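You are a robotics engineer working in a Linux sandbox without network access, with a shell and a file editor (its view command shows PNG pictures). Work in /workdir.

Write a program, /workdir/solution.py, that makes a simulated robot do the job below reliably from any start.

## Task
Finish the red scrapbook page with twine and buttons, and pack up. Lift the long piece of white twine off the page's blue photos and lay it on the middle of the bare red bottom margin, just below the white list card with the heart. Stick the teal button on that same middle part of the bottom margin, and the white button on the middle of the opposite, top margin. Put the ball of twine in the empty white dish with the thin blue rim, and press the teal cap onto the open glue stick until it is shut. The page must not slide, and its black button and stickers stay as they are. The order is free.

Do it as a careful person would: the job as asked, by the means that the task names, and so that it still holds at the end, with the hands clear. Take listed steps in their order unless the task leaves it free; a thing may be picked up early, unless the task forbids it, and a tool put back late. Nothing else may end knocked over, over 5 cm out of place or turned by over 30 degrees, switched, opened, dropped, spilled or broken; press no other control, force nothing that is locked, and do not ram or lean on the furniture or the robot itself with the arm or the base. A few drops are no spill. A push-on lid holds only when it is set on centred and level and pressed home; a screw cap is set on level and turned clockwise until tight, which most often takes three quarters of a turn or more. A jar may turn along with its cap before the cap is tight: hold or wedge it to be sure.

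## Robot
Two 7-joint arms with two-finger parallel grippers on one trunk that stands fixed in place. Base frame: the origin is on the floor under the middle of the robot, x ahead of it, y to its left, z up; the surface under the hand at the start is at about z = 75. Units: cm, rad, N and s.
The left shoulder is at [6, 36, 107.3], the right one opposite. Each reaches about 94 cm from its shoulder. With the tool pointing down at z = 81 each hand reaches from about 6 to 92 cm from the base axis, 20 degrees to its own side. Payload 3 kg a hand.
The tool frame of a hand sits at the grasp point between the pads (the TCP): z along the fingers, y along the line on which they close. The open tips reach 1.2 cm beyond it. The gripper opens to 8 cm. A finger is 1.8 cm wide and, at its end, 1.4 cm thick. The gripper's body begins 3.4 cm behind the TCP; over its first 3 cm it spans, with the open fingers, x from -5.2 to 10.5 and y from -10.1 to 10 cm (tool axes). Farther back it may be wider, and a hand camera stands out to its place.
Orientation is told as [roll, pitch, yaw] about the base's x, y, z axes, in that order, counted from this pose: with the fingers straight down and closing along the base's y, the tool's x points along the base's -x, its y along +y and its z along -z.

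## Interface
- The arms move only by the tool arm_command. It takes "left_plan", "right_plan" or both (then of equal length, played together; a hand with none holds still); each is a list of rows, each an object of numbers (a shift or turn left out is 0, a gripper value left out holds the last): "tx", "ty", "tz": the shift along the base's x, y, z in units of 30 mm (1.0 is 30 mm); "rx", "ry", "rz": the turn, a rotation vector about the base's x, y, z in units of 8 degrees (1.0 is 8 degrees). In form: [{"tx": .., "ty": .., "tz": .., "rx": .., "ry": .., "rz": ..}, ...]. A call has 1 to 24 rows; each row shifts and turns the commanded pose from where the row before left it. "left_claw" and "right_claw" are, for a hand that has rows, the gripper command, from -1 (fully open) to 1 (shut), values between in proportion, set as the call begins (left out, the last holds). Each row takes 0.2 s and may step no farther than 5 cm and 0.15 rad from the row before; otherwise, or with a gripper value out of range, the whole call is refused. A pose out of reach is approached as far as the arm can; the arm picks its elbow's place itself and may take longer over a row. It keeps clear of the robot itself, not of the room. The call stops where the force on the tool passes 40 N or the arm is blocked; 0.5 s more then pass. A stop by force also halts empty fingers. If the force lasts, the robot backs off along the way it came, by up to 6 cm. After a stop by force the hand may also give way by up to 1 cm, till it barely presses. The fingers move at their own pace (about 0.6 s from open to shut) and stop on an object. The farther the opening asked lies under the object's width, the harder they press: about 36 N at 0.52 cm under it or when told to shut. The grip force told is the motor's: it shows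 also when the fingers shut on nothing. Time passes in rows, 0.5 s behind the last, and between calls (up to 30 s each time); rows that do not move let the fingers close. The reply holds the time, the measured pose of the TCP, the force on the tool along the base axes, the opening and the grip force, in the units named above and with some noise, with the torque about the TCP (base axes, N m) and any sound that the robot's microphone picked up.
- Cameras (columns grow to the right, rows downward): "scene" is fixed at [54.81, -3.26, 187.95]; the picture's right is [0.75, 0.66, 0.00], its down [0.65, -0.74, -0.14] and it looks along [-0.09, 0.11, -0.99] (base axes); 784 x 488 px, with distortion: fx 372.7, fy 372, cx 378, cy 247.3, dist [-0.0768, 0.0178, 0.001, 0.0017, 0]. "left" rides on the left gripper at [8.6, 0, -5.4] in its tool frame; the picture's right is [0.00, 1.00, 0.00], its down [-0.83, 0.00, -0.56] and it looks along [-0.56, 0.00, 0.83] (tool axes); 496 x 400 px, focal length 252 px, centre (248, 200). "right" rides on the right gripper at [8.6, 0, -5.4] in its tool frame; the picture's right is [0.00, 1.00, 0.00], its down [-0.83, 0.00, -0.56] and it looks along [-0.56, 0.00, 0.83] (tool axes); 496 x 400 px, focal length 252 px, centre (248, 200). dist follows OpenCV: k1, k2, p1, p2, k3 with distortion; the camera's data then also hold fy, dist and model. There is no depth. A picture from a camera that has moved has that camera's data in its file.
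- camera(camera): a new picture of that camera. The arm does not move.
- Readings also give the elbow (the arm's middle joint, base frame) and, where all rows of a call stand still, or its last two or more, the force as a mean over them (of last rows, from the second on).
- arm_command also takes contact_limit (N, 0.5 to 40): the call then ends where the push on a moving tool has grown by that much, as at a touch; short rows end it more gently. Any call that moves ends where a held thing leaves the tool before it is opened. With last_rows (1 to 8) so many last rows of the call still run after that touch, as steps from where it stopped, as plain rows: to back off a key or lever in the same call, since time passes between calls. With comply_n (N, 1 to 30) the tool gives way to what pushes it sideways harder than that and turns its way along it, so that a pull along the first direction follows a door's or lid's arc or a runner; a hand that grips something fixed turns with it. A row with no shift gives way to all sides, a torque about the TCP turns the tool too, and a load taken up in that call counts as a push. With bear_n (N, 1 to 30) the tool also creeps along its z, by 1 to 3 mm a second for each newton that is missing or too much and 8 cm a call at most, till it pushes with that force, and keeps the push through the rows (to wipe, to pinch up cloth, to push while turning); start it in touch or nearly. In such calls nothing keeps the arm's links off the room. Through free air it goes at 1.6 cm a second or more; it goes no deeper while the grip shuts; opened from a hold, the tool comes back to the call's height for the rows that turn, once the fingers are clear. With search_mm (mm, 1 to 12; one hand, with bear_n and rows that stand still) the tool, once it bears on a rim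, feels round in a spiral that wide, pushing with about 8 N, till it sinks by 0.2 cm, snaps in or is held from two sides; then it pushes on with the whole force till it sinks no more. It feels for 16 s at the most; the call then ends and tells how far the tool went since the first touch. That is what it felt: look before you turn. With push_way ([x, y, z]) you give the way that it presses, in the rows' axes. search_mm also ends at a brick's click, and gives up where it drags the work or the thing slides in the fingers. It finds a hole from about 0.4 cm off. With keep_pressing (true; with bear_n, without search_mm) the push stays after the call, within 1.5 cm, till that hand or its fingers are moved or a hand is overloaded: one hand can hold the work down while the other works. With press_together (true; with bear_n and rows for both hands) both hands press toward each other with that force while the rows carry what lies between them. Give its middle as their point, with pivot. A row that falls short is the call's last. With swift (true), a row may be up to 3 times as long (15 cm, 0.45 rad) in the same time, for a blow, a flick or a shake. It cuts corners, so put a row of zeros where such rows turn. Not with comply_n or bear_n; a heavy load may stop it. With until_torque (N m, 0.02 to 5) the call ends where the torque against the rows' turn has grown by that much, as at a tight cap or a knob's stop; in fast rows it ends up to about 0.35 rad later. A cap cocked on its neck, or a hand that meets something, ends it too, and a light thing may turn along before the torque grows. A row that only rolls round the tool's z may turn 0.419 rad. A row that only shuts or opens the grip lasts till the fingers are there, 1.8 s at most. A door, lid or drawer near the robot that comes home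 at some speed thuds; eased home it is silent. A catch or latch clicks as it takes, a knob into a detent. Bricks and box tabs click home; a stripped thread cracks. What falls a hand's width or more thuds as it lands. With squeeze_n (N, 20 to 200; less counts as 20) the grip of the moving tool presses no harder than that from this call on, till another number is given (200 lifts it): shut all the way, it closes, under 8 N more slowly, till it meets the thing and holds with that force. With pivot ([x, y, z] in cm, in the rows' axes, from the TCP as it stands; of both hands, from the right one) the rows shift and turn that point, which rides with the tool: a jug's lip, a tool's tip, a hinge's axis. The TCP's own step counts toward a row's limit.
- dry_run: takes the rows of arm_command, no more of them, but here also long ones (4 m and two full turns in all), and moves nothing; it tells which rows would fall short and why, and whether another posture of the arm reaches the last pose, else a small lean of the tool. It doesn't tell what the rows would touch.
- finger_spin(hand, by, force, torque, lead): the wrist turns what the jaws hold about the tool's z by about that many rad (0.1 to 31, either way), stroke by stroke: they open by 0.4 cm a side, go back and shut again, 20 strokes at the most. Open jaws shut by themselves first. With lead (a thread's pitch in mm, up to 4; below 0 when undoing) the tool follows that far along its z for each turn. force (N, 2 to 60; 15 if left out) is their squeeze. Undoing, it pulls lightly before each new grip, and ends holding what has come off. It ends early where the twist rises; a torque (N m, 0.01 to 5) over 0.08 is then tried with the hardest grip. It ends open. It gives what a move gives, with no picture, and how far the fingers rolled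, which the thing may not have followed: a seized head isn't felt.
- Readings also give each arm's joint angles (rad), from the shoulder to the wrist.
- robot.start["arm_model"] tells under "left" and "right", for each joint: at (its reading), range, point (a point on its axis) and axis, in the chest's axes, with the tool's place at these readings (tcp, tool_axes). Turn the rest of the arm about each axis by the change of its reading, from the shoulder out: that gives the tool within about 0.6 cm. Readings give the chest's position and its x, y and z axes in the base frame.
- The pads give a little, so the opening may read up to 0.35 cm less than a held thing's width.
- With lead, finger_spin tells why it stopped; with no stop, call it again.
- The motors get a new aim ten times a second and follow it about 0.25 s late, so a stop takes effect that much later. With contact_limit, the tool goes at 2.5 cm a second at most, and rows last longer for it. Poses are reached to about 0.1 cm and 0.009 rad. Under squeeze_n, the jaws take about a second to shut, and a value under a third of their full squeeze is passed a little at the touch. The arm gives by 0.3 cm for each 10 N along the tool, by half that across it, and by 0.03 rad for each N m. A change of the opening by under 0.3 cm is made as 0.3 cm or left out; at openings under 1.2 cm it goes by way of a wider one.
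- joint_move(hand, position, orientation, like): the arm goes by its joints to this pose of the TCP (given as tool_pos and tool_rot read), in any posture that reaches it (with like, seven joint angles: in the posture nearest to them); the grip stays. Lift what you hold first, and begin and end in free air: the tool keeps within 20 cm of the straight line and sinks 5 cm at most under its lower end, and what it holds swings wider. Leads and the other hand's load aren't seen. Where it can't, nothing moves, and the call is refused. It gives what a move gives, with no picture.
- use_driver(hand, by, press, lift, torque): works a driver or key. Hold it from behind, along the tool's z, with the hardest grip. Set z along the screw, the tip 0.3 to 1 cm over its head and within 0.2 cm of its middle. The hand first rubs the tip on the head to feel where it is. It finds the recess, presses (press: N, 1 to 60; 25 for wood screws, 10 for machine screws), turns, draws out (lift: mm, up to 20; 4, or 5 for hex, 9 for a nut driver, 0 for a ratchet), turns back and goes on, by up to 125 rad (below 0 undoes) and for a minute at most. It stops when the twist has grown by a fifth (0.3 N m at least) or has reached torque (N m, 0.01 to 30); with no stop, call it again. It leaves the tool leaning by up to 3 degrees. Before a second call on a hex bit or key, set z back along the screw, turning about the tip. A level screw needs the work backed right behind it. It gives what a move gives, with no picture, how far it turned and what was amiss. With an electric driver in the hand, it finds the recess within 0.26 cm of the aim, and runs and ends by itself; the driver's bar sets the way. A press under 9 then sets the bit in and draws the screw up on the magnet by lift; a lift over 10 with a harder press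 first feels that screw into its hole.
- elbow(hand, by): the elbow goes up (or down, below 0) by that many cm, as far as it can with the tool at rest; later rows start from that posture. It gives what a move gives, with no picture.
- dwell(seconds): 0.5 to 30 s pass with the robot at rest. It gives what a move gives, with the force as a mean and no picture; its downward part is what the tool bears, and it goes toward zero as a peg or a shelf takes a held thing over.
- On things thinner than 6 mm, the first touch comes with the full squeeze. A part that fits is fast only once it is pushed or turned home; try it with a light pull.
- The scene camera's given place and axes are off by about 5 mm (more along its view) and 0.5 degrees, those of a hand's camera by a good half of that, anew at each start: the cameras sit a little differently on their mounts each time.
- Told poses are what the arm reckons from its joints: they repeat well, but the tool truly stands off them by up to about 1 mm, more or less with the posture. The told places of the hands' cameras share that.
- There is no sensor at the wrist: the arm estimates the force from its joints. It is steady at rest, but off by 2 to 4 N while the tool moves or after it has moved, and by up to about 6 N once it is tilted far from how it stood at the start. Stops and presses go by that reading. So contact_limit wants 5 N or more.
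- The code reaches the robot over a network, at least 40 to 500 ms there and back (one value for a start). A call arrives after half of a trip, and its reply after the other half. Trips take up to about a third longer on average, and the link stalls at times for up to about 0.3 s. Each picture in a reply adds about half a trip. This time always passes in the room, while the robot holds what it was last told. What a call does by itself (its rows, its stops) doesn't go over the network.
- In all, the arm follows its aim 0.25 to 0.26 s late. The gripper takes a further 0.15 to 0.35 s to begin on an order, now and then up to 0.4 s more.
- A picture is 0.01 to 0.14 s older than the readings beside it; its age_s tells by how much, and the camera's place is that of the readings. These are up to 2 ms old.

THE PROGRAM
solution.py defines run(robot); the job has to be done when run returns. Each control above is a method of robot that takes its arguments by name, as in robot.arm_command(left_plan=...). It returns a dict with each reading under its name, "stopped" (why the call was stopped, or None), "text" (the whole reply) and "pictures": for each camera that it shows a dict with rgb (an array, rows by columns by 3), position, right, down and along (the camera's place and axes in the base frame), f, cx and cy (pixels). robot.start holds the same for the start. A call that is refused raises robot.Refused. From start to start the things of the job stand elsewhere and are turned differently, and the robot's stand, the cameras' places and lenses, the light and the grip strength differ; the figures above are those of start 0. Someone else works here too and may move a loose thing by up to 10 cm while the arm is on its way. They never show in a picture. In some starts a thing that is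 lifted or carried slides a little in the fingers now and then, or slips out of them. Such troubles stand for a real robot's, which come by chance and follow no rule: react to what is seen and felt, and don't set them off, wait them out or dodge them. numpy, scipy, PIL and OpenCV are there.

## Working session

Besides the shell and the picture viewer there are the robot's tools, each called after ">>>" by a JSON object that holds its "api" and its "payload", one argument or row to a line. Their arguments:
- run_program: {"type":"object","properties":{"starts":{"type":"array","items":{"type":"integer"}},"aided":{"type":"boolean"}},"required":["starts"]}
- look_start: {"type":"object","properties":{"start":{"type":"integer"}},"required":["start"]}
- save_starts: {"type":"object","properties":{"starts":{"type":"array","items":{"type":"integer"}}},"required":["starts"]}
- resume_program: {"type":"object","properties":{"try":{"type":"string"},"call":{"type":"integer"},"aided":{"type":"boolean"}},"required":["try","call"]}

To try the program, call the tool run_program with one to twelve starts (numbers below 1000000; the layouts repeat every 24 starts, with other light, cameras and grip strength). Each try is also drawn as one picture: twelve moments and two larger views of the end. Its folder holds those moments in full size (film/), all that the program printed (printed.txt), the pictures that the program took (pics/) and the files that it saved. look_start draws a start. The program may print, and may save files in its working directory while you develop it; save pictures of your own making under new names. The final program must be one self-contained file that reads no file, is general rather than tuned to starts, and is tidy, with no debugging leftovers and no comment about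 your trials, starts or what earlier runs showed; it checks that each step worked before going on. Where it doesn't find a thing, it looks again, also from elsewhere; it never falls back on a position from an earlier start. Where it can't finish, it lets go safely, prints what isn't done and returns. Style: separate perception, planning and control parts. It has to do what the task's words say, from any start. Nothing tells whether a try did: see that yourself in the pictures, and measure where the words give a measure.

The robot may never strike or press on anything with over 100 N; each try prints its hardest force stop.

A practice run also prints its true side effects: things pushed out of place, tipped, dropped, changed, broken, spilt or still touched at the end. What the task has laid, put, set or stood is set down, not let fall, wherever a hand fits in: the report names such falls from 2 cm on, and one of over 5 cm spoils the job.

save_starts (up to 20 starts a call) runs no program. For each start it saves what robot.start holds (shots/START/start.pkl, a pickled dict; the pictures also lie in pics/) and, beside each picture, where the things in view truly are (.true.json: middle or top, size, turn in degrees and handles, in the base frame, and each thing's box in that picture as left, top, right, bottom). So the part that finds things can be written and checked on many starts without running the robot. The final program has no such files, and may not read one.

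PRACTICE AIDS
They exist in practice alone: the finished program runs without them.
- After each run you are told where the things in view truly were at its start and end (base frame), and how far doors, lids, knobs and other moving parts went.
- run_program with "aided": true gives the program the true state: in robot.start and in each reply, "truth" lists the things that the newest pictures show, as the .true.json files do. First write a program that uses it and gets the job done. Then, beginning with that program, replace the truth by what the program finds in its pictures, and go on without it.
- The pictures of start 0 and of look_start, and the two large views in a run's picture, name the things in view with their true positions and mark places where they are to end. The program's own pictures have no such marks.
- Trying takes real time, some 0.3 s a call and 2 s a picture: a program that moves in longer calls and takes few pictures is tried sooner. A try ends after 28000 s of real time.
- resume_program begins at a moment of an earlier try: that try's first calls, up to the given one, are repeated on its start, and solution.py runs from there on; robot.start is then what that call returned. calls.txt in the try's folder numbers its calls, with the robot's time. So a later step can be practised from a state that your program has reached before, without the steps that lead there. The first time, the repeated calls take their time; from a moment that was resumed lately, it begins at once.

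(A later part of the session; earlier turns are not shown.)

>>> {"api": "run_program", "payload": {
  "starts": [108,109,110,111,112,113,114,115,116,117,118,119],
  "aided": true
}}

```text
start 108: the program ran to its end; ended at 549 s after 299 calls; force stops 0; side effects: none; picture: runs/024_start108/film.png
truly, at the start (base frame, cm): long piece of twine middle [67.8, 1.9, 75.5]; page bottom margin top [56.8, 10.4, 75.0], turned -95.0 degrees; self-adhesive button middle [45.9, 8.5, 75.3], turned -11.0 degrees; page top margin top [82.5, 4.6, 75.0], turned -95.0 degrees; self-adhesive button middle [28.4, 13.2, 75.3], turned -144.0 degrees; ball of twine middle [36.6, 11.9, 78.3], turned -156.0 degrees; bead dish middle [37.6, 47.1, 76.2], turned -10.0 degrees; glue stick middle [35.7, -14.9, 79.1], turned -102.0 degrees; glue stick cap middle [42.0, -19.0, 76.7], turned -90.0 degrees; self-adhesive button middle [67.0, -23.5, 75.3], turned -90.0 degrees; self-adhesive button middle [67.5, -28.5, 75.3], turned -65.0 degrees; ticket booth sticker middle [68.3, -3.1, 75.6], turned -90.0 degrees; film strip paper middle [59.3, 38.9, 75.0], its own corners [[56.6, 39.8, 75.0], [57.7, 36.6, 75.0], [62.0, 38.1, 75.0], [61.0, 41.3, 75.0]], 100% lying open; self-adhesive button middle [62.1, 12.5, 75.4], turned -70.0 degrees; paper camera middle [59.3, 41.2, 75.2], its own corners [[57.5, 43.4, 75.2], [56.4, 40.8, 75.2], [61.1, 38.9, 75.2], [62.2, 41.5, 75.3]], 100% lying open; short piece of twine middle [64.1, 13.7, 75.3]
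truly, at the end (base frame, cm): long piece of twine middle [57.0, 12.5, 75.1]; page bottom margin top [57.0, 10.5, 75.0], turned -96.0 degrees; self-adhesive button middle [82.5, 4.3, 75.3], turned 151.0 degrees; page top margin top [82.7, 4.6, 75.0], turned -96.0 degrees; self-adhesive button middle [57.3, 9.0, 75.3], turned 147.0 degrees; ball of twine middle [40.0, 28.5, 78.4], turned -125.0 degrees; bead dish middle [28.7, 46.6, 76.2], turned -20.0 degrees; glue stick middle [35.7, -14.9, 79.1], turned -102.0 degrees; paper label middle [56.9, 45.8, 75.2], its own corners [[56.9, 47.2, 75.2], [56.4, 44.5, 75.2], [56.9, 44.3, 75.2], [57.4, 47.1, 75.2]], 100% lying open; black paper offcut middle [56.6, 43.6, 75.0], its own corners [[52.5, 44.2, 75.0], [55.8, 40.1, 75.0], [60.4, 42.5, 75.0], [57.6, 47.7, 75.0]], 100% lying open; card strip middle [58.0, -51.5, 75.0], turned -93.0 degrees; white tape roll middle [59.5, 46.8, 75.7], turned -90.0 degrees; starry paper card middle [58.8, 47.6, 75.1], its own corners [[56.7, 51.1, 75.1], [56.3, 43.6, 75.1], [61.0, 44.1, 75.2], [61.2, 51.6, 75.2]], 100% lying open; seat ticket middle [59.2, 46.1, 75.2], its own corners [[58.0, 48.3, 75.2], [58.6, 43.6, 75.2], [60.2, 43.9, 75.2], [60.1, 48.6, 75.2]], 100% lying open; paper ticket middle [59.5, 46.9, 75.2], its own corners [[57.6, 47.7, 75.2], [59.6, 44.7, 75.2], [61.4, 46.0, 75.3], [59.4, 49.0, 75.2]], 100% lying open; paper camera middle [59.3, 41.2, 75.2], its own corners [[57.5, 43.4, 75.2], [56.4, 40.8, 75.2], [61.1, 38.9, 75.2], [62.2, 41.5, 75.3]], 100% lying open
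truly, parts that move: press crank turns from 0 (shut) to 360 (open) degrees: 0 at the start, 0 to 0 on the way, 0 at the end
To put the ball in the dish: the left hand was stopped in row 11 (left hand): the held thing left the tool; the commanded pose is now the measured one.
To put the ball in the dish: the left hand was stopped in row 9 (left hand): the force on the tool changed by as much as was asked; the commanded pose now lies on the row's line, as far along as the tool got.
To put the ball in the dish: the left hand was stopped in row 9 (left hand): the force on the tool changed by as much as was asked; the commanded pose now lies on the row's line, as far along as the tool got.
To put the ball in the dish: the left hand was stopped in row 9 (left hand): the force on the tool changed by as much as was asked; the commanded pose now lies on the row's line, as far along as the tool got.
To put the ball in the dish: the left hand was stopped in row 9 (left hand): the force on the tool changed by as much as was asked; the commanded pose now lies on the row's line, as far along as the tool got.
To put the ball in the dish: the left hand was stopped in row 8 (left hand): the force on the tool changed by as much as was asked; the commanded pose now lies on the row's line, as far along as the tool got.
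To put the ball in the dish: the left hand was stopped in row 9 (left hand): the force on the tool changed by as much as was asked; the commanded pose now lies on the row's line, as far along as the tool got.
To put the ball in the dish: the left hand was stopped in row 8 (left hand): the force on the tool changed by as much as was asked; the commanded pose now lies on the row's line, as far along as the tool got.
Not done: put the ball in the dish.

start 109: the program ran to its end; ended at 680 s after 296 calls; force stops 0; side effects: none; picture: runs/024_start109/film.png
truly, at the start (base frame, cm): long piece of twine middle [72.8, -8.1, 75.5]; page bottom margin top [61.8, 0.4, 75.0], turned -95.0 degrees; self-adhesive button middle [46.4, -18.7, 75.3], turned 102.0 degrees; page top margin top [87.5, -5.4, 75.0], turned -95.0 degrees; self-adhesive button middle [44.5, 7.9, 75.3], turned 36.0 degrees; ball of twine middle [38.3, -5.4, 78.3], turned -149.0 degrees; bead dish middle [39.6, 41.3, 76.2], turned 151.0 degrees; glue stick middle [35.5, -24.1, 79.1], turned -147.0 degrees; glue stick cap middle [47.0, -29.0, 76.7], turned -90.0 degrees; film strip paper middle [64.3, 28.9, 75.0], its own corners [[61.6, 29.8, 75.0], [62.7, 26.6, 75.0], [67.0, 28.1, 75.0], [66.0, 31.3, 75.0]], 100% lying open; self-adhesive button middle [67.1, 2.5, 75.4], turned -70.0 degrees; paper camera middle [64.3, 31.2, 75.2], its own corners [[62.5, 33.4, 75.2], [61.4, 30.8, 75.2], [66.1, 28.9, 75.2], [67.2, 31.5, 75.3]], 100% lying open; black paper offcut middle [61.6, 33.6, 75.0], its own corners [[57.5, 34.2, 75.0], [60.8, 30.1, 75.0], [65.4, 32.5, 75.0], [62.6, 37.7, 75.0]], 100% lying open; short piece of twine middle [69.1, 3.7, 75.3]; paper film frame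 middle [68.2, 30.6, 75.3], its own corners [[66.7, 31.1, 75.2], [67.1, 29.4, 75.2], [69.6, 30.1, 75.3], [69.2, 31.9, 75.3]], 100% lying open; paper label middle [61.9, 35.8, 75.2], its own corners [[61.9, 37.2, 75.2], [61.4, 34.5, 75.2], [61.9, 34.3, 75.2], [62.4, 37.1, 75.2]], 100% lying open
truly, at the end (base frame, cm): long piece of twine middle [62.5, 1.0, 75.2]; page bottom margin top [62.0, 0.6, 75.0], turned -95.0 degrees; self-adhesive button middle [87.7, -5.3, 75.3], turned -80.0 degrees; page top margin top [87.7, -5.2, 75.0], turned -95.0 degrees; self-adhesive button middle [62.0, -0.8, 75.3], turned -10.0 degrees; ball of twine middle [39.7, 41.4, 79.1], turned -88.0 degrees; bead dish middle [39.6, 41.3, 76.2], turned 151.0 degrees; glue stick middle [35.6, -24.1, 79.1], turned -147.0 degrees; glue stick cap middle [35.6, -24.1, 83.0], turned -78.0 degrees; paper word strip middle [61.0, 36.4, 75.1], its own corners [[60.8, 37.8, 75.1], [60.7, 35.0, 75.1], [61.2, 34.9, 75.1], [61.3, 37.8, 75.1]], 100% lying open; card strip middle [63.0, -61.5, 75.0], turned -93.0 degrees; paper label middle [61.9, 35.8, 75.2], its own corners [[61.9, 37.2, 75.2], [61.4, 34.5, 75.2], [61.9, 34.3, 75.2], [62.4, 37.1, 75.2]], 100% lying open; starry paper card middle [63.8, 37.6, 75.1], its own corners [[61.7, 41.1, 75.1], [61.3, 33.6, 75.1], [66.0, 34.1, 75.2], [66.2, 41.6, 75.2]], 100% lying open; black paper offcut middle [61.6, 33.6, 75.0], its own corners [[57.5, 34.2, 75.0], [60.8, 30.1, 75.0], [65.4, 32.5, 75.0], [62.6, 37.7, 75.0]], 100% lying open; white tape roll middle [64.5, 36.8, 75.7], turned -90.0 degrees; paper ticket middle [64.5, 36.9, 75.2], its own corners [[62.6, 37.7, 75.2], [64.5, 34.7, 75.2], [66.4, 36.0, 75.3], [64.4, 39.0, 75.2]], 100% lying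 open
All done.

start 110: the program ran to its end; ended at 534 s after 238 calls; force stops 0; side effects: none; picture: runs/024_start110/film.png
truly, at the start (base frame, cm): long piece of twine middle [67.8, -3.0, 75.5]; page bottom margin top [56.8, 5.5, 75.0], turned -95.0 degrees; self-adhesive button middle [26.9, -17.4, 75.3], turned -139.0 degrees; page top margin top [82.5, -0.4, 75.0], turned -95.0 degrees; self-adhesive button middle [25.2, 2.6, 75.3], turned -3.0 degrees; ball of twine middle [37.3, 19.1, 78.3], turned -10.0 degrees; bead dish middle [43.9, 51.7, 76.2], turned 127.0 degrees; glue stick middle [38.3, -18.4, 79.1], turned 92.0 degrees; brown tape roll middle [68.7, 28.6, 75.3], turned -90.0 degrees; film strip paper middle [59.3, 34.0, 75.0], its own corners [[56.6, 34.8, 75.0], [57.7, 31.6, 75.0], [62.0, 33.1, 75.0], [61.0, 36.4, 75.0]], 100% lying open; self-adhesive button middle [67.0, -28.5, 75.3], turned -90.0 degrees; paper camera middle [59.3, 36.2, 75.2], its own corners [[57.5, 38.4, 75.2], [56.4, 35.8, 75.2], [61.1, 34.0, 75.2], [62.2, 36.5, 75.3]], 100% lying open; paper film frame middle [63.2, 35.6, 75.3], its own corners [[61.7, 36.2, 75.2], [62.1, 34.4, 75.2], [64.6, 35.1, 75.3], [64.2, 36.9, 75.3]], 100% lying open; self-adhesive button middle [67.5, -33.5, 75.3], turned -65.0 degrees; paper pennant middle [59.6, 36.7, 75.2], its own corners [[58.3, 36.7, 75.2], [58.3, 36.5, 75.2], [61.3, 35.5, 75.3], [60.4, 38.1, 75.2]], 100% lying open; paper clock face middle [59.5, 36.6, 75.1], its own corners [[58.1, 38.0, 75.1], [58.1, 35.1, 75.1], [61.0, 35.2, 75.2], [61.0, 38.1, 75.2]], 100% lying open
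truly, at the end (base frame, cm): long piece of twine middle [57.2, 7.3, 75.1]; page bottom margin top [56.8, 5.5, 75.0], turned -95.0 degrees; self-adhesive button middle [82.6, -0.4, 75.3], turned 115.0 degrees; page top margin top [82.5, -0.3, 75.0], turned -95.0 degrees; self-adhesive button middle [57.7, 3.4, 75.3], turned -74.0 degrees; ball of twine middle [44.0, 51.7, 79.1], turned 38.0 degrees; bead dish middle [43.9, 51.7, 76.2], turned 127.0 degrees; glue stick middle [38.5, -18.3, 79.1], turned 92.0 degrees; paper word strip middle [56.0, 41.4, 75.1], its own corners [[55.8, 42.8, 75.1], [55.7, 40.0, 75.1], [56.2, 39.9, 75.1], [56.3, 42.8, 75.1]], 100% lying open; card strip middle [58.0, -56.5, 75.0], turned -93.0 degrees; paper label middle [56.9, 40.8, 75.2], its own corners [[56.9, 42.2, 75.2], [56.4, 39.5, 75.2], [56.9, 39.3, 75.2], [57.4, 42.1, 75.2]], 100% lying open; black paper offcut middle [56.6, 38.6, 75.0], its own corners [[52.5, 39.3, 75.0], [55.8, 35.1, 75.0], [60.4, 37.5, 75.0], [57.6, 42.7, 75.0]], 100% lying open; starry paper card middle [58.8, 42.6, 75.1], its own corners [[56.7, 46.1, 75.1], [56.2, 38.6, 75.1], [61.0, 39.1, 75.2], [61.2, 46.6, 75.2]], 100% lying open; small paper flag middle [57.4, 39.3, 75.2], its own corners [[57.0, 39.1, 75.2], [57.0, 38.9, 75.2], [57.8, 38.6, 75.2], [57.7, 40.7, 75.2]], 100% lying open; white tape roll middle [59.4, 41.8, 75.7], turned -90.0 degrees; glue stick cap middle [38.5, -18.3, 83.0], turned -49.0 degrees
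truly, parts that move: press crank turns from 0 (shut) to 360 (open) degrees: 0 at the start, 0 to 0 on the way, 0 at the end
To put the ball in the dish: the left hand was stopped in row 11 (left hand): the held thing left the tool; the commanded pose is now the measured one.
To stick on the white button: the fingers shut to 0.0 cm, not on the white button.
All done.

start 111: the program ran to its end; ended at 531 s after 216 calls; force stops 0; side effects: none; picture: runs/024_start111/film.png
truly, at the start (base frame, cm): long piece of twine middle [67.8, -3.1, 75.5]; page bottom margin top [56.8, 5.4, 75.0], turned -95.0 degrees; self-adhesive button middle [43.5, -2.6, 75.3], turned 71.0 degrees; page top margin top [82.5, -0.4, 75.0], turned -95.0 degrees; self-adhesive button middle [37.4, 10.0, 75.3], turned -67.0 degrees; ball of twine middle [28.4, 7.0, 78.3], turned 124.0 degrees; bead dish middle [38.3, 43.9, 76.2], turned 21.0 degrees; glue stick middle [34.3, -16.7, 79.1], turned 174.0 degrees; glue stick cap middle [42.0, -24.0, 76.7], turned -90.0 degrees; self-adhesive button middle [67.0, -28.5, 75.3], turned -90.0 degrees; paper film frame middle [63.2, 35.6, 75.3], its own corners [[61.7, 36.1, 75.2], [62.1, 34.4, 75.2], [64.6, 35.1, 75.3], [64.2, 36.9, 75.3]], 100% lying open; film strip paper middle [59.3, 33.9, 75.0], its own corners [[56.6, 34.8, 75.0], [57.7, 31.6, 75.0], [62.0, 33.1, 75.0], [61.0, 36.3, 75.0]], 100% lying open; paper camera middle [59.3, 36.2, 75.2], its own corners [[57.5, 38.4, 75.2], [56.4, 35.8, 75.2], [61.1, 33.9, 75.2], [62.2, 36.5, 75.3]], 100% lying open; paper pennant middle [59.6, 36.7, 75.2], its own corners [[58.3, 36.7, 75.2], [58.3, 36.5, 75.2], [61.4, 35.5, 75.3], [60.4, 38.1, 75.2]], 100% lying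 open; ticket booth sticker middle [68.3, -8.1, 75.6], turned -90.0 degrees; paper clock face middle [59.5, 36.6, 75.1], its own corners [[58.1, 37.9, 75.1], [58.1, 35.1, 75.1], [61.0, 35.2, 75.2], [61.0, 38.1, 75.2]], 100% lying open
truly, at the end (base frame, cm): long piece of twine middle [57.1, 7.1, 75.2]; page bottom margin top [56.8, 5.5, 75.0], turned -95.0 degrees; self-adhesive button middle [82.6, -0.4, 75.3], turned -134.0 degrees; page top margin top [82.5, -0.3, 75.0], turned -95.0 degrees; self-adhesive button middle [57.7, 6.5, 75.3], turned -129.0 degrees; ball of twine middle [38.5, 43.9, 79.1], turned -170.0 degrees; bead dish middle [38.3, 43.9, 76.2], turned 21.0 degrees; glue stick middle [34.3, -16.7, 79.1], turned 174.0 degrees; paper word strip middle [56.0, 41.4, 75.1], its own corners [[55.8, 42.8, 75.1], [55.7, 40.0, 75.1], [56.2, 39.9, 75.1], [56.3, 42.8, 75.1]], 100% lying open; paper label middle [56.9, 40.8, 75.2], its own corners [[56.9, 42.2, 75.2], [56.4, 39.5, 75.2], [56.9, 39.3, 75.2], [57.4, 42.1, 75.2]], 100% lying open; card strip middle [58.0, -56.5, 75.0], turned -93.0 degrees; black paper offcut middle [56.6, 38.6, 75.0], its own corners [[52.5, 39.2, 75.0], [55.8, 35.1, 75.0], [60.4, 37.5, 75.0], [57.6, 42.7, 75.0]], 100% lying open; starry paper card middle [58.8, 42.6, 75.1], its own corners [[56.7, 46.1, 75.1], [56.3, 38.6, 75.1], [61.0, 39.1, 75.2], [61.2, 46.6, 75.2]], 100% lying open; small paper flag middle [57.4, 39.3, 75.2], its own corners [[57.0, 39.0, 75.2], [57.0, 38.9, 75.2], [57.8, 38.6, 75.2], [57.7, 40.7, 75.2]], 100% lying open; white tape roll middle [59.5, 41.8, 75.7], turned -90.0 degrees; paper ticket middle [59.5, 41.9, 75.2], its own corners [[57.6, 42.7, 75.2], [59.6, 39.7, 75.2], [61.4, 41.0, 75.3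], [59.4, 44.0, 75.2]], 100% lying open
truly, parts that move: press crank turns from 0 (shut) to 360 (open) degrees: 0 at the start, 0 to 0 on the way, 0 at the end
All done.

start 112: the program ran to its end; ended at 1731 s after 902 calls; force stops 0; side effects: none; picture: runs/024_start112/film.png
truly, at the start (base frame, cm): long piece of twine middle [67.8, 2.0, 75.5]; page bottom margin top [56.8, 10.5, 75.0], turned -95.0 degrees; self-adhesive button middle [44.8, 1.4, 75.3], turned -49.0 degrees; page top margin top [82.5, 4.6, 75.0], turned -95.0 degrees; self-adhesive button middle [34.3, 12.1, 75.3], turned 120.0 degrees; ball of twine middle [38.1, 31.6, 78.3], turned 63.0 degrees; bead dish middle [29.5, 48.0, 76.2], turned 144.0 degrees; glue stick middle [32.7, -18.3, 79.1], turned 30.0 degrees; ticket booth sticker middle [68.3, -3.1, 75.6], turned -90.0 degrees; self-adhesive button middle [67.0, -23.5, 75.3], turned -90.0 degrees; glue stick cap middle [42.0, -19.0, 76.7], turned -90.0 degrees; film strip paper middle [59.3, 39.0, 75.0], its own corners [[56.6, 39.8, 75.0], [57.7, 36.6, 75.0], [62.0, 38.1, 75.0], [61.0, 41.4, 75.0]], 100% lying open; brown tape roll middle [68.7, 33.6, 75.3], turned -90.0 degrees; paper film frame middle [63.2, 40.6, 75.3], its own corners [[61.7, 41.2, 75.2], [62.1, 39.4, 75.2], [64.6, 40.1, 75.3], [64.2, 41.9, 75.3]], 100% lying open; paper camera middle [59.3, 41.2, 75.2], its own corners [[57.5, 43.4, 75.2], [56.4, 40.8, 75.2], [61.1, 39.0, 75.2], [62.2, 41.5, 75.3]], 100% lying open; self-adhesive button middle [67.5, -28.5, 75.3], turned -65.0 degrees
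truly, at the end (base frame, cm): long piece of twine middle [56.6, 12.2, 75.1]; page bottom margin top [56.8, 10.6, 75.0], turned -96.0 degrees; self-adhesive button middle [82.5, 4.4, 75.3], turned 120.0 degrees; page top margin top [82.5, 4.6, 75.0], turned -96.0 degrees; self-adhesive button middle [57.0, 10.5, 75.3], turned 58.0 degrees; ball of twine middle [34.4, 51.6, 79.1], turned 99.0 degrees; bead dish middle [34.5, 51.5, 76.2], turned 147.0 degrees; glue stick middle [33.1, -18.4, 79.1], turned 32.0 degrees; paper word strip middle [56.0, 46.4, 75.1], its own corners [[55.8, 47.8, 75.1], [55.7, 45.0, 75.1], [56.2, 44.9, 75.1], [56.3, 47.8, 75.1]], 100% lying open; paper label middle [56.9, 45.8, 75.2], its own corners [[56.9, 47.2, 75.2], [56.4, 44.5, 75.2], [56.9, 44.3, 75.2], [57.4, 47.1, 75.2]], 100% lying open; black paper offcut middle [56.6, 43.6, 75.0], its own corners [[52.5, 44.3, 75.0], [55.8, 40.1, 75.0], [60.4, 42.5, 75.0], [57.6, 47.7, 75.0]], 100% lying open; card strip middle [58.0, -51.5, 75.0], turned -93.0 degrees; white tape roll middle [59.4, 46.8, 75.7], turned -90.0 degrees; starry paper card middle [58.8, 47.6, 75.1], its own corners [[56.7, 51.1, 75.1], [56.2, 43.6, 75.1], [61.0, 44.1, 75.2], [61.2, 51.6, 75.2]], 100% lying open; seat ticket middle [59.2, 46.1, 75.2], its own corners [[58.0, 48.3, 75.2], [58.5, 43.6, 75.2], [60.2, 43.9, 75.2], [60.1, 48.6, 75.2]], 100% lying open; paper ticket middle [59.5, 46.9, 75.2], its own corners [[57.6, 47.7, 75.2], [59.5, 44.7, 75.2], [61.4, 46.0, 75.3], [59.4, 49.0, 75.2]], 100% lying open
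truly, parts that move: punch lever turns from -14 (shut) to 0 (open) degrees: -14 at the start, -14 to -14 on the way, -14 at the end; punch ram slides from -1 (shut) to 14 (open) mm: 12.2 at the start, 12.2 to 12.2 on the way, 12.2 at the end; press crank turns from 0 (shut) to 360 (open) degrees: 0 at the start, 0 to 0 on the way, 0 at the end
To shut the glue stick: the cap did not go over the neck of the stick.
To shut the glue stick: the cap did not go over the neck of the stick.
To shut the glue stick: the cap did not go over the neck of the stick.
To shut the glue stick: the left hand did not get to [ 33.1 -18.5  89.2].
To shut the glue stick: the cap was not seen at rest.
To shut the glue stick: the cap was not seen at rest.
To shut the glue stick: the cap was not seen at rest.
To shut the glue stick: the cap was not seen at rest.
Not done: shut the glue stick.

start 113: the program ran to its end; ended at 445 s after 208 calls; force stops 0; side effects: none; picture: runs/024_start113/film.png
truly, at the start (base frame, cm): long piece of twine middle [67.8, 1.9, 75.5]; page bottom margin top [56.8, 10.4, 75.0], turned -95.0 degrees; self-adhesive button middle [43.8, -8.4, 75.3], turned 58.0 degrees; page top margin top [82.5, 4.6, 75.0], turned -95.0 degrees; self-adhesive button middle [33.0, 11.7, 75.3], turned -47.0 degrees; ball of twine middle [40.7, 16.1, 78.3], turned -116.0 degrees; bead dish middle [34.6, 57.1, 76.2], turned 115.0 degrees; glue stick middle [35.1, -17.1, 79.1], turned 57.0 degrees; film strip paper middle [59.3, 38.9, 75.0], its own corners [[56.6, 39.8, 75.0], [57.7, 36.6, 75.0], [62.0, 38.1, 75.0], [61.0, 41.3, 75.0]], 100% lying open; paper camera middle [59.3, 41.2, 75.2], its own corners [[57.5, 43.4, 75.2], [56.4,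 40.8, 75.2], [61.1, 38.9, 75.2], [62.2, 41.5, 75.3]], 100% lying open; paper film frame middle [63.2, 40.6, 75.3], its own corners [[61.7, 41.1, 75.2], [62.1, 39.4, 75.2], [64.6, 40.1, 75.3], [64.2, 41.9, 75.3]], 100% lying open; paper pennant middle [59.6, 41.7, 75.2], its own corners [[58.3, 41.7, 75.2], [58.3, 41.5, 75.2], [61.4, 40.5, 75.3], [60.4, 43.1, 75.2]], 100% lying open; paper clock face middle [59.5, 41.6, 75.1], its own corners [[58.1, 42.9, 75.1], [58.1, 40.1, 75.1], [61.0, 40.2, 75.2], [61.0, 43.1, 75.2]], 100% lying open; round paper tag middle [62.7, 42.9, 75.3], its own corners [[60.8, 44.8, 75.2], [60.8, 40.8, 75.3], [64.7, 41.0, 75.4], [64.7, 45.1, 75.3]], 100% lying open; small paper flag middle [57.4, 44.3, 75.2], its own corners [[57.0, 44.0, 75.2], [57.0, 43.9, 75.2], [57.8, 43.6, 75.2], [57.7, 45.7, 75.2]], 100% lying open; black paper offcut middle [56.6, 43.6, 75.0], its own corners [[52.5, 44.2, 75.0], [55.8, 40.1, 75.0], [60.4, 42.5, 75.0], [57.6, 47.7, 75.0]], 100% lying open
truly, at the end (base frame, cm): long piece of twine middle [56.2, 11.6, 75.1]; page bottom margin top [56.9, 10.5, 75.0], turned -95.0 degrees; self-adhesive button middle [82.7, 4.7, 75.3], turned -135.0 degrees; page top margin top [82.6, 4.7, 75.0], turned -95.0 degrees; self-adhesive button middle [57.1, 8.8, 75.3], turned -116.0 degrees; ball of twine middle [34.6, 57.1, 79.1], turned -50.0 degrees; bead dish middle [34.6, 57.1, 76.2], turned 115.0 degrees; glue stick middle [35.0, -17.0, 79.1], turned 57.0 degrees; paper label middle [56.9, 45.8, 75.2], its own corners [[56.9, 47.2, 75.2], [56.4, 44.5, 75.2], [56.9, 44.3, 75.2], [57.4, 47.1, 75.2]], 100% lying open; black paper offcut middle [56.6, 43.6, 75.0], its own corners [[52.5, 44.2, 75.0], [55.8, 40.1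, 75.0], [60.4, 42.5, 75.0], [57.6, 47.7, 75.0]], 100% lying open; small paper flag middle [57.4, 44.3, 75.2], its own corners [[57.0, 44.0, 75.2], [57.0, 43.9, 75.2], [57.8, 43.6, 75.2], [57.7, 45.7, 75.2]], 100% lying open; card strip middle [58.0, -51.5, 75.0], turned -93.0 degrees; white tape roll middle [59.5, 46.8, 75.7], turned -90.0 degrees; starry paper card middle [58.8, 47.6, 75.1], its own corners [[56.7, 51.1, 75.1], [56.3, 43.6, 75.1], [61.0, 44.1, 75.2], [61.2, 51.6, 75.2]], 100% lying open; seat ticket middle [59.2, 46.1, 75.2], its own corners [[58.0, 48.3, 75.2], [58.6, 43.6, 75.2], [60.2, 43.9, 75.2], [60.1, 48.6, 75.2]], 100% lying open; paper ticket middle [59.5, 46.9, 75.2], its own corners [[57.6, 47.7, 75.2], [59.6, 44.7, 75.2], [61.4, 46.0, 75.3], [59.4, 49.0, 75.2]], 100% lying open
truly, parts that move: punch lever turns from -14 (shut) to 0 (open) degrees: -14 at the start, -14 to -14 on the way, -14 at the end
To stick on the white button: the left hand was stopped in row 1 (left hand): the held thing left the tool; the commanded pose is now the measured one.
All done.

start 114: the program ran to its end; ended at 621 s after 327 calls; force stops 0; side effects: none; picture: runs/024_start114/film.png
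truly, at the start (base frame, cm): long piece of twine middle [67.8, -3.1, 75.5]; page bottom margin top [56.8, 5.4, 75.0], turned -95.0 degrees; self-adhesive button middle [47.4, -0.6, 75.3], turned -63.0 degrees; page top margin top [82.5, -0.4, 75.0], turned -95.0 degrees; self-adhesive button middle [45.0, 12.4, 75.3], turned -132.0 degrees; ball of twine middle [27.8, 4.4, 78.3], turned -73.0 degrees; bead dish middle [42.7, 49.3, 76.2], turned -97.0 degrees; glue stick middle [25.9, -19.6, 79.1], turned 60.0 degrees; glue stick cap middle [42.0, -24.0, 76.7], turned -90.0 degrees; self-adhesive button middle [62.1, 7.5, 75.4], turned -70.0 degrees; short piece of twine middle [64.1, 8.7, 75.3]; brown tape roll middle [68.7, 28.6, 75.3], turned -90.0 degrees; film strip paper middle [59.3, 33.9, 75.0], its own corners [[56.6, 34.8, 75.0], [57.7, 31.6, 75.0], [62.0, 33.1, 75.0], [61.0, 36.3, 75.0]], 100% lying open; heart sticker middle [65.3, 5.0, 75.2], turned -90.0 degrees; paper camera middle [59.3, 36.2, 75.2], its own corners [[57.5, 38.4, 75.2], [56.4, 35.8, 75.2], [61.1, 33.9, 75.2], [62.2, 36.5, 75.3]], 100% lying open; paper film frame middle [63.2, 35.6, 75.3], its own corners [[61.7, 36.1, 75.2], [62.1, 34.4, 75.2], [64.6, 35.1, 75.3], [64.2, 36.9, 75.3]], 100% lying open
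truly, at the end (base frame, cm): long piece of twine middle [56.4, 7.2, 75.1]; page bottom margin top [57.0, 5.5, 75.0], turned -95.0 degrees; self-adhesive button middle [82.6, -0.3, 75.3], turned 102.0 degrees; page top margin top [82.7, -0.2, 75.0], turned -95.0 degrees; self-adhesive button middle [57.7, 3.6, 75.3], turned 170.0 degrees; ball of twine middle [43.0, 49.4, 79.1], turned 3.0 degrees; bead dish middle [42.7, 49.3, 76.2], turned -97.0 degrees; glue stick middle [25.9, -19.6, 79.1], turned 60.0 degrees; paper word strip middle [56.0, 41.4, 75.1], its own corners [[55.8, 42.8, 75.1], [55.7, 40.0, 75.1], [56.2, 39.9, 75.1], [56.3, 42.8, 75.1]], 100% lying open; paper label middle [56.9, 40.8, 75.2], its own corners [[56.9, 42.2, 75.2], [56.4, 39.5, 75.2], [56.9, 39.3, 75.2], [57.4, 42.1, 75.2]], 100% lying open; card strip middle [58.0, -56.5, 75.0], turned -93.0 degrees; black paper offcut middle [56.6, 38.6, 75.0], its own corners [[52.5, 39.2, 75.0], [55.8, 35.1, 75.0], [60.4, 37.5, 75.0], [57.6, 42.7, 75.0]], 100% lying open; starry paper card middle [58.8, 42.6, 75.1], its own corners [[56.7, 46.1, 75.1], [56.3, 38.6, 75.1], [61.0, 39.1, 75.2], [61.2, 46.6, 75.2]], 100% lying open; white tape roll middle [59.5, 41.8, 75.7], turned -90.0 degrees; paper ticket middle [59.5, 41.9, 75.2], its own corners [[57.6, 42.7, 75.2], [59.6, 39.7, 75.2], [61.4, 41.0, 75.3], [59.4, 44.0, 75.2]], 100% lying open; seat ticket middle [59.2, 41.1, 75.2], its own corners [[58.0, 43.3, 75.2], [58.6, 38.6, 75.2], [60.2, 38.9, 75.2], [60.1, 43.6, 75.2]], 100% lying open
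truly, parts that move: punch lever turns from -14 (shut) to 0 (open) degrees: -14 at the start, -14 to -14 on the way, -14 at the end; press crank turns from 0 (shut) to 360 (open) degrees: 0 at the start, 0 to 0 on the way, 0 at the end
To put the ball in the dish: the dish is not to be seen.
To put the ball in the dish: the dish is not to be seen.
To put the ball in the dish: the dish is not to be seen.
To put the ball in the dish: the dish is not to be seen.
To put the ball in the dish: the dish is not to be seen.
To put the ball in the dish: the dish is not to be seen.
To put the ball in the dish: the dish is not to be seen.
Not done: put the ball in the dish.

start 115: the program ran to its end; ended at 816 s after 358 calls; force stops 0; side effects: none; picture: runs/024_start115/film.png
truly, at the start (base frame, cm): long piece of twine middle [67.8, 1.9, 75.5]; page bottom margin top [56.8, 10.4, 75.0], turned -95.0 degrees; self-adhesive button middle [47.2, -12.0, 75.3], turned -96.0 degrees; page top margin top [82.5, 4.6, 75.0], turned -95.0 degrees; self-adhesive button middle [25.1, 2.0, 75.3], turned 104.0 degrees; ball of twine middle [40.1, 20.6, 78.3], turned 162.0 degrees; bead dish middle [35.0, 57.7, 76.2], turned -43.0 degrees; glue stick middle [33.1, -12.7, 79.1], turned 38.0 degrees; glue stick cap middle [42.0, -19.0, 76.7], turned -90.0 degrees; film strip paper middle [59.3, 38.9, 75.0], its own corners [[56.6, 39.8, 75.0], [57.7, 36.6, 75.0], [62.0, 38.1, 75.0], [61.0, 41.3, 75.0]], 100% lying open; brown tape roll middle [68.7, 33.6, 75.3], turned -90.0 degrees; paper camera middle [59.3, 41.2, 75.2], its own corners [[57.5, 43.4, 75.2], [56.4, 40.8, 75.2], [61.1, 38.9, 75.2], [62.2, 41.5, 75.3]], 100% lying open; paper film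 frame middle [63.2, 40.6, 75.3], its own corners [[61.7, 41.1, 75.2], [62.1, 39.4, 75.2], [64.6, 40.1, 75.3], [64.2, 41.9, 75.3]], 100% lying open; paper pennant middle [59.6, 41.7, 75.2], its own corners [[58.3, 41.7, 75.2], [58.3, 41.5, 75.2], [61.4, 40.5, 75.3], [60.4, 43.1, 75.2]], 100% lying open; paper clock face middle [59.5, 41.6, 75.1], its own corners [[58.1, 42.9, 75.1], [58.1, 40.1, 75.1], [61.0, 40.2, 75.2], [61.0, 43.1, 75.2]], 100% lying open; round paper tag middle [62.7, 42.9, 75.3], its own corners [[60.8, 44.8, 75.2], [60.8, 40.8, 75.3], [64.7, 41.0, 75.4], [64.7, 45.1, 75.3]], 100% lying open
truly, at the end (base frame, cm): long piece of twine middle [55.6, 11.2, 75.2]; page bottom margin top [57.2, 10.3, 75.0], turned -95.0 degrees; self-adhesive button middle [82.9, 4.6, 75.3], turned 63.0 degrees; page top margin top [82.9, 4.7, 75.0], turned -95.0 degrees; self-adhesive button middle [57.5, 9.4, 75.3], turned 153.0 degrees; ball of twine middle [35.0, 57.7, 79.1], turned -134.0 degrees; bead dish middle [35.0, 57.7, 76.2], turned -43.0 degrees; glue stick middle [33.1, -12.8, 79.1], turned 37.0 degrees; paper word strip middle [56.0, 46.4, 75.1], its own corners [[55.8, 47.8, 75.1], [55.7, 45.0, 75.1], [56.2, 44.9, 75.1], [56.3, 47.8, 75.1]], 100% lying open; paper label middle [56.9, 45.8, 75.2], its own corners [[56.9, 47.2, 75.2], [56.4, 44.5, 75.2], [56.9, 44.3, 75.2], [57.4, 47.1, 75.2]], 100% lying open; black paper offcut middle [56.6, 43.6, 75.0], its own corners [[52.5, 44.2, 75.0], [55.8, 40.1, 75.0], [60.4, 42.5, 75.0], [57.6, 47.7, 75.0]], 100% lying open; card strip middle [58.0, -51.5, 75.0], turned -93.0 degrees; white tape roll middle [59.5, 46.8, 75.7], turned -90.0 degrees; starry paper card middle [58.8, 47.6, 75.1], its own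 corners [[56.7, 51.1, 75.1], [56.3, 43.6, 75.1], [61.0, 44.1, 75.2], [61.2, 51.6, 75.2]], 100% lying open; seat ticket middle [59.2, 46.1, 75.2], its own corners [[58.0, 48.3, 75.2], [58.6, 43.6, 75.2], [60.2, 43.9, 75.2], [60.1, 48.6, 75.2]], 100% lying open; paper ticket middle [59.5, 46.9, 75.2], its own corners [[57.6, 47.7, 75.2], [59.6, 44.7, 75.2], [61.4, 46.0, 75.3], [59.4, 49.0, 75.2]], 100% lying open
truly, parts that move: press crank turns from 0 (shut) to 360 (open) degrees: 0 at the start, 0 to 0 on the way, 0 at the end; punch lever turns from -14 (shut) to 0 (open) degrees: -14 at the start, -14 to -14 on the way, -14 at the end; punch ram slides from -1 (shut) to 14 (open) mm: 12.2 at the start, 12.2 to 12.2 on the way, 12.2 at the end
To stick on the white button: the left hand was stopped in row 11 (left hand): the held thing left the tool; the commanded pose is now the measured one.
To lay the twine: the fingers do not get at the twine.
To lay the twine: the fingers do not get at the twine.
Not done: lay the twine.

start 116: the program ran to its end; ended at 442 s after 201 calls; force stops 0; side effects: none; picture: runs/024_start116/film.png
truly, at the start (base frame, cm): long piece of twine middle [67.8, -8.1, 75.5]; page bottom margin top [56.8, 0.4, 75.0], turned -95.0 degrees; self-adhesive button middle [38.0, -2.6, 75.3], turned -36.0 degrees; page top margin top [82.5, -5.4, 75.0], turned -95.0 degrees; self-adhesive button middle [28.5, 5.5, 75.3], turned 173.0 degrees; ball of twine middle [27.9, 20.2, 78.3], turned -99.0 degrees; bead dish middle [44.1, 28.7, 76.2], turned -49.0 degrees; glue stick middle [31.1, -25.3, 79.1], turned 23.0 degrees; glue stick cap middle [42.0, -29.0, 76.7], turned -90.0 degrees; brown tape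 roll middle [68.7, 23.6, 75.3], turned -90.0 degrees; short piece of twine middle [64.1, 3.7, 75.3]; self-adhesive button middle [62.1, 2.5, 75.4], turned -70.0 degrees; film strip paper middle [59.3, 28.9, 75.0], its own corners [[56.6, 29.8, 75.0], [57.7, 26.6, 75.0], [62.0, 28.1, 75.0], [61.0, 31.3, 75.0]], 100% lying open; paper film frame middle [63.2, 30.6, 75.3], its own corners [[61.7, 31.1, 75.2], [62.1, 29.4, 75.2], [64.6, 30.1, 75.3], [64.2, 31.9, 75.3]], 100% lying open; paper camera middle [59.3, 31.2, 75.2], its own corners [[57.5, 33.4, 75.2], [56.4, 30.8, 75.2], [61.1, 28.9, 75.2], [62.2, 31.5, 75.3]], 100% lying open; paper pennant middle [59.6, 31.7, 75.2], its own corners [[58.3, 31.7, 75.2], [58.3, 31.5, 75.2], [61.4, 30.5, 75.3], [60.4, 33.1, 75.2]], 100% lying open
truly, at the end (base frame, cm): long piece of twine middle [57.0, 1.6, 75.1]; page bottom margin top [56.9, 0.5, 75.0], turned -95.0 degrees; self-adhesive button middle [82.5, -5.6, 75.3], turned 112.0 degrees; page top margin top [82.6, -5.3, 75.0], turned -95.0 degrees; self-adhesive button middle [57.3, -0.9, 75.3], turned 101.0 degrees; ball of twine middle [44.2, 28.6, 79.1], turned -74.0 degrees; bead dish middle [44.1, 28.7, 76.2], turned -49.0 degrees; glue stick middle [31.2, -25.3, 79.1], turned 23.0 degrees; glue stick cap middle [31.2, -25.3, 83.0], turned -78.0 degrees; paper word strip middle [56.0, 36.4, 75.1], its own corners [[55.8, 37.8, 75.1], [55.7, 35.0, 75.1], [56.2, 34.9, 75.1], [56.3, 37.8, 75.1]], 100% lying open; card strip middle [58.0, -61.5, 75.0], turned -93.0 degrees; paper label middle [56.9, 35.8, 75.2], its own corners [[56.9, 37.2, 75.2], [56.4, 34.5, 75.2], [56.9, 34.3, 75.2], [57.4, 37.1, 75.2]], 100% lying open; starry paper card middle [58.8, 37.6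, 75.1], its own corners [[56.7, 41.1, 75.1], [56.3, 33.6, 75.1], [61.0, 34.1, 75.2], [61.2, 41.6, 75.2]], 100% lying open; white tape roll middle [59.5, 36.8, 75.7], turned -90.0 degrees; black paper offcut middle [56.6, 33.6, 75.0], its own corners [[52.5, 34.2, 75.0], [55.8, 30.1, 75.0], [60.4, 32.5, 75.0], [57.6, 37.7, 75.0]], 100% lying open; small paper flag middle [57.4, 34.3, 75.2], its own corners [[57.0, 34.0, 75.2], [57.0, 33.9, 75.2], [57.8, 33.6, 75.2], [57.7, 35.7, 75.2]], 100% lying open
All done.

start 117: the program ran to its end; ended at 353 s after 167 calls; force stops 0; side effects: none; picture: runs/024_start117/film.png
truly, at the start (base frame, cm): long piece of twine middle [67.8, -8.1, 75.5]; page bottom margin top [56.8, 0.4, 75.0], turned -95.0 degrees; self-adhesive button middle [33.5, -14.8, 75.3], turned 159.0 degrees; page top margin top [82.5, -5.4, 75.0], turned -95.0 degrees; self-adhesive button middle [28.5, 6.1, 75.3], turned -30.0 degrees; ball of twine middle [30.1, 29.4, 78.3], turned -130.0 degrees; bead dish middle [34.6, 45.5, 76.2], turned -32.0 degrees; glue stick middle [29.1, -24.9, 79.1], turned 170.0 degrees; self-adhesive button middle [67.0, -33.5, 75.3], turned -90.0 degrees; ticket booth sticker middle [68.3, -13.1, 75.6], turned -90.0 degrees; self-adhesive button middle [67.5, -38.5, 75.3], turned -65.0 degrees; brown tape roll middle [68.7, 23.6, 75.3], turned -90.0 degrees; paper film frame middle [63.2, 30.6, 75.3], its own corners [[61.7, 31.1, 75.2], [62.1, 29.4, 75.2], [64.6, 30.1, 75.3], [64.2, 31.9, 75.3]], 100% lying open; film strip paper middle [59.3, 28.9, 75.0], its own corners [[56.6, 29.8, 75.0], [57.7, 26.6, 75.0], [62.0, 28.1, 75.0], [61.0, 31.3, 75.0]], 100% lying open; glue stick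 cap middle [42.0, -29.0, 76.7], turned -90.0 degrees; paper camera middle [59.3, 31.2, 75.2], its own corners [[57.5, 33.4, 75.2], [56.4, 30.8, 75.2], [61.1, 28.9, 75.2], [62.2, 31.5, 75.3]], 100% lying open
truly, at the end (base frame, cm): long piece of twine middle [56.3, 1.6, 75.1]; page bottom margin top [57.0, 0.6, 75.0], turned -96.0 degrees; self-adhesive button middle [82.5, -5.4, 75.3], turned -37.0 degrees; page top margin top [82.7, -5.3, 75.0], turned -96.0 degrees; self-adhesive button middle [57.3, -1.6, 75.3], turned -103.0 degrees; ball of twine middle [34.6, 45.6, 79.1], turned -96.0 degrees; bead dish middle [34.6, 45.5, 76.2], turned -32.0 degrees; glue stick middle [29.2, -24.9, 79.1], turned 170.0 degrees; glue stick cap middle [29.2, -24.9, 83.0], turned -76.0 degrees; paper word strip middle [56.0, 36.4, 75.1], its own corners [[55.8, 37.8, 75.1], [55.7, 35.0, 75.1], [56.2, 34.9, 75.1], [56.3, 37.8, 75.1]], 100% lying open; card strip middle [58.0, -61.5, 75.0], turned -93.0 degrees; paper label middle [56.9, 35.8, 75.2], its own corners [[56.9, 37.2, 75.2], [56.4, 34.5, 75.2], [56.9, 34.3, 75.2], [57.4, 37.1, 75.2]], 100% lying open; starry paper card middle [58.8, 37.6, 75.1], its own corners [[56.7, 41.1, 75.1], [56.3, 33.6, 75.1], [61.0, 34.1, 75.2], [61.2, 41.6, 75.2]], 100% lying open; white tape roll middle [59.5, 36.8, 75.7], turned -90.0 degrees; black paper offcut middle [56.6, 33.6, 75.0], its own corners [[52.5, 34.2, 75.0], [55.8, 30.1, 75.0], [60.4, 32.5, 75.0], [57.6, 37.7, 75.0]], 100% lying open; paper ticket middle [59.5, 36.9, 75.2], its own corners [[57.6, 37.7, 75.2], [59.5, 34.7, 75.2], [61.4, 36.0, 75.3], [59.4, 39.0, 75.2]], 100% lying open
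All done.

start 118: the program ran to its end; ended at 452 s after 210 calls; force stops 0; side effects: none; picture: runs/024_start118/film.png
truly, at the start (base frame, cm): long piece of twine middle [67.8, -3.1, 75.5]; page bottom margin top [56.8, 5.4, 75.0], turned -95.0 degrees; self-adhesive button middle [31.1, 0.2, 75.3], turned -52.0 degrees; page top margin top [82.5, -0.4, 75.0], turned -95.0 degrees; self-adhesive button middle [24.7, 3.9, 75.3], turned -146.0 degrees; ball of twine middle [43.2, 28.9, 78.3], turned -155.0 degrees; bead dish middle [28.4, 19.5, 76.2], turned 0.0 degrees; glue stick middle [28.5, -20.9, 79.1], turned -1.0 degrees; brown tape roll middle [68.7, 28.6, 75.3], turned -90.0 degrees; self-adhesive button middle [67.0, -28.5, 75.3], turned -90.0 degrees; self-adhesive button middle [67.5, -33.5, 75.3], turned -65.0 degrees; short piece of twine middle [64.1, 8.7, 75.3]; self-adhesive button middle [62.1, 7.5, 75.4], turned -70.0 degrees; film strip paper middle [59.3, 33.9, 75.0], its own corners [[56.6, 34.8, 75.0], [57.7, 31.6, 75.0], [62.0, 33.1, 75.0], [61.0, 36.3, 75.0]], 100% lying open; glue stick cap middle [42.0, -24.0, 76.7], turned -90.0 degrees; paper film frame middle [63.2, 35.6, 75.3], its own corners [[61.7, 36.1, 75.2], [62.1, 34.4, 75.2], [64.6, 35.1, 75.3], [64.2, 36.9, 75.3]], 100% lying open
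truly, at the end (base frame, cm): long piece of twine middle [56.2, 5.9, 75.1]; page bottom margin top [56.7, 5.5, 75.0], turned -95.0 degrees; self-adhesive button middle [82.5, -0.5, 75.3], turned 98.0 degrees; page top margin top [82.4, -0.4, 75.0], turned -95.0 degrees; self-adhesive button middle [57.0, 3.5, 75.3], turned 141.0 degrees; ball of twine middle [28.5, 19.5, 79.1], turned 180.0 degrees; bead dish middle [28.4, 19.5, 76.2], turned 0.0 degrees; glue stick middle [28.5, -20.9, 79.1], turned -1.0 degrees; card strip middle [58.0, -56.5, 75.0], turned -93.0 degrees; paper label middle [56.9, 40.8, 75.2], its own corners [[56.9, 42.2, 75.2], [56.4, 39.5, 75.2], [56.9, 39.3, 75.2], [57.4, 42.1, 75.2]], 100% lying open; glue stick cap middle [28.5, -20.9, 83.0], turned -74.0 degrees; black paper offcut middle [56.6, 38.6, 75.0], its own corners [[52.5, 39.2, 75.0], [55.8, 35.1, 75.0], [60.4, 37.5, 75.0], [57.6, 42.7, 75.0]], 100% lying open; starry paper card middle [58.8, 42.6, 75.1], its own corners [[56.7, 46.1, 75.1], [56.3, 38.6, 75.1], [61.0, 39.1, 75.2], [61.2, 46.6, 75.2]], 100% lying open; white tape roll middle [59.5, 41.8, 75.7], turned -90.0 degrees; paper ticket middle [59.5, 41.9, 75.2], its own corners [[57.6, 42.7, 75.2], [59.6, 39.7, 75.2], [61.4, 41.0, 75.3], [59.4, 44.0, 75.2]], 100% lying open; seat ticket middle [59.2, 41.1, 75.2], its own corners [[58.0, 43.3, 75.2], [58.6, 38.6, 75.2], [60.2, 38.9, 75.2], [60.1, 43.6, 75.2]], 100% lying open
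truly, parts that move: punch lever turns from -14 (shut) to 0 (open) degrees: -14 at the start, -14 to -14 on the way, -14 at the end; punch ram slides from -1 (shut) to 14 (open) mm: 12.2 at the start, 12.2 to 12.2 on the way, 12.2 at the end
To shut the glue stick: the cap did not go over the neck of the stick.
All done.

start 119: the program ran to its end; ended at 402 s after 185 calls; force stops 0; side effects: none; picture: runs/024_start119/film.png
truly, at the start (base frame, cm): long piece of twine middle [67.8, -3.1, 75.5]; page bottom margin top [56.8, 5.4, 75.0], turned -95.0 degrees; self-adhesive button middle [45.2, -15.0, 75.3], turned -48.0 degrees; page top margin top [82.5, -0.4, 75.0], turned -95.0 degrees; self-adhesive button middle [26.2, -8.6, 75.3], turned -170.0 degrees; ball of twine middle [34.7, 15.6, 78.3], turned -123.0 degrees; bead dish middle [37.5, 48.0, 76.2], turned 90.0 degrees; glue stick middle [38.7, -17.9, 79.1], turned -61.0 degrees; short piece of twine middle [64.1, 8.7, 75.3]; self-adhesive button middle [62.1, 7.5, 75.4], turned -70.0 degrees; brown tape roll middle [68.7, 28.6, 75.3], turned -90.0 degrees; heart sticker middle [65.3, 5.0, 75.2], turned -90.0 degrees; film strip paper middle [59.3, 33.9, 75.0], its own corners [[56.6, 34.8, 75.0], [57.7, 31.6, 75.0], [62.0, 33.1, 75.0], [61.0, 36.3, 75.0]], 100% lying open; paper film frame middle [63.2, 35.6, 75.3], its own corners [[61.7, 36.1, 75.2], [62.1, 34.4, 75.2], [64.6, 35.1, 75.3], [64.2, 36.9, 75.3]], 100% lying open; paper camera middle [59.3, 36.2, 75.2], its own corners [[57.5, 38.4, 75.2], [56.4, 35.8, 75.2], [61.1, 33.9, 75.2], [62.2, 36.5, 75.3]], 100% lying open; paper pennant middle [59.6, 36.7, 75.2], its own corners [[58.3, 36.7, 75.2], [58.3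, 36.5, 75.2], [61.4, 35.5, 75.3], [60.4, 38.1, 75.2]], 100% lying open
truly, at the end (base frame, cm): long piece of twine middle [56.6, 6.5, 75.1]; page bottom margin top [56.8, 5.3, 75.0], turned -95.0 degrees; self-adhesive button middle [82.6, -0.4, 75.3], turned 142.0 degrees; page top margin top [82.5, -0.4, 75.0], turned -95.0 degrees; self-adhesive button middle [58.0, 4.5, 75.3], turned -105.0 degrees; ball of twine middle [37.6, 48.1, 79.1], turned -66.0 degrees; bead dish middle [37.5, 48.0, 76.2], turned 90.0 degrees; glue stick middle [38.7, -18.0, 79.1], turned -61.0 degrees; paper label middle [56.9, 40.8, 75.2], its own corners [[56.9, 42.2, 75.2], [56.4, 39.5, 75.2], [56.9, 39.3, 75.2], [57.4, 42.1, 75.2]], 100% lying open; card strip middle [58.0, -56.5, 75.0], turned -93.0 degrees; black paper offcut middle [56.6, 38.6, 75.0], its own corners [[52.5, 39.2, 75.0], [55.8, 35.1, 75.0], [60.4, 37.5, 75.0], [57.6, 42.7, 75.0]], 100% lying open; starry paper card middle [58.8, 42.6, 75.1], its own corners [[56.7, 46.1, 75.1], [56.3, 38.6, 75.1], [61.0, 39.1, 75.2], [61.2, 46.6, 75.2]], 100% lying open; white tape roll middle [59.5, 41.8, 75.7], turned -90.0 degrees; paper ticket middle [59.5, 41.9, 75.2], its own corners [[57.6, 42.7, 75.2], [59.6, 39.7, 75.2], [61.4, 41.0, 75.3], [59.4, 44.0, 75.2]], 100% lying open; seat ticket middle [59.2, 41.1, 75.2], its own corners [[58.0, 43.3, 75.2], [58.6, 38.6, 75.2], [60.2, 38.9, 75.2], [60.1, 43.6, 75.2]], 100% lying open; glue stick cap middle [38.7, -18.0, 83.0], turned -50.0 degrees
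All done.
```

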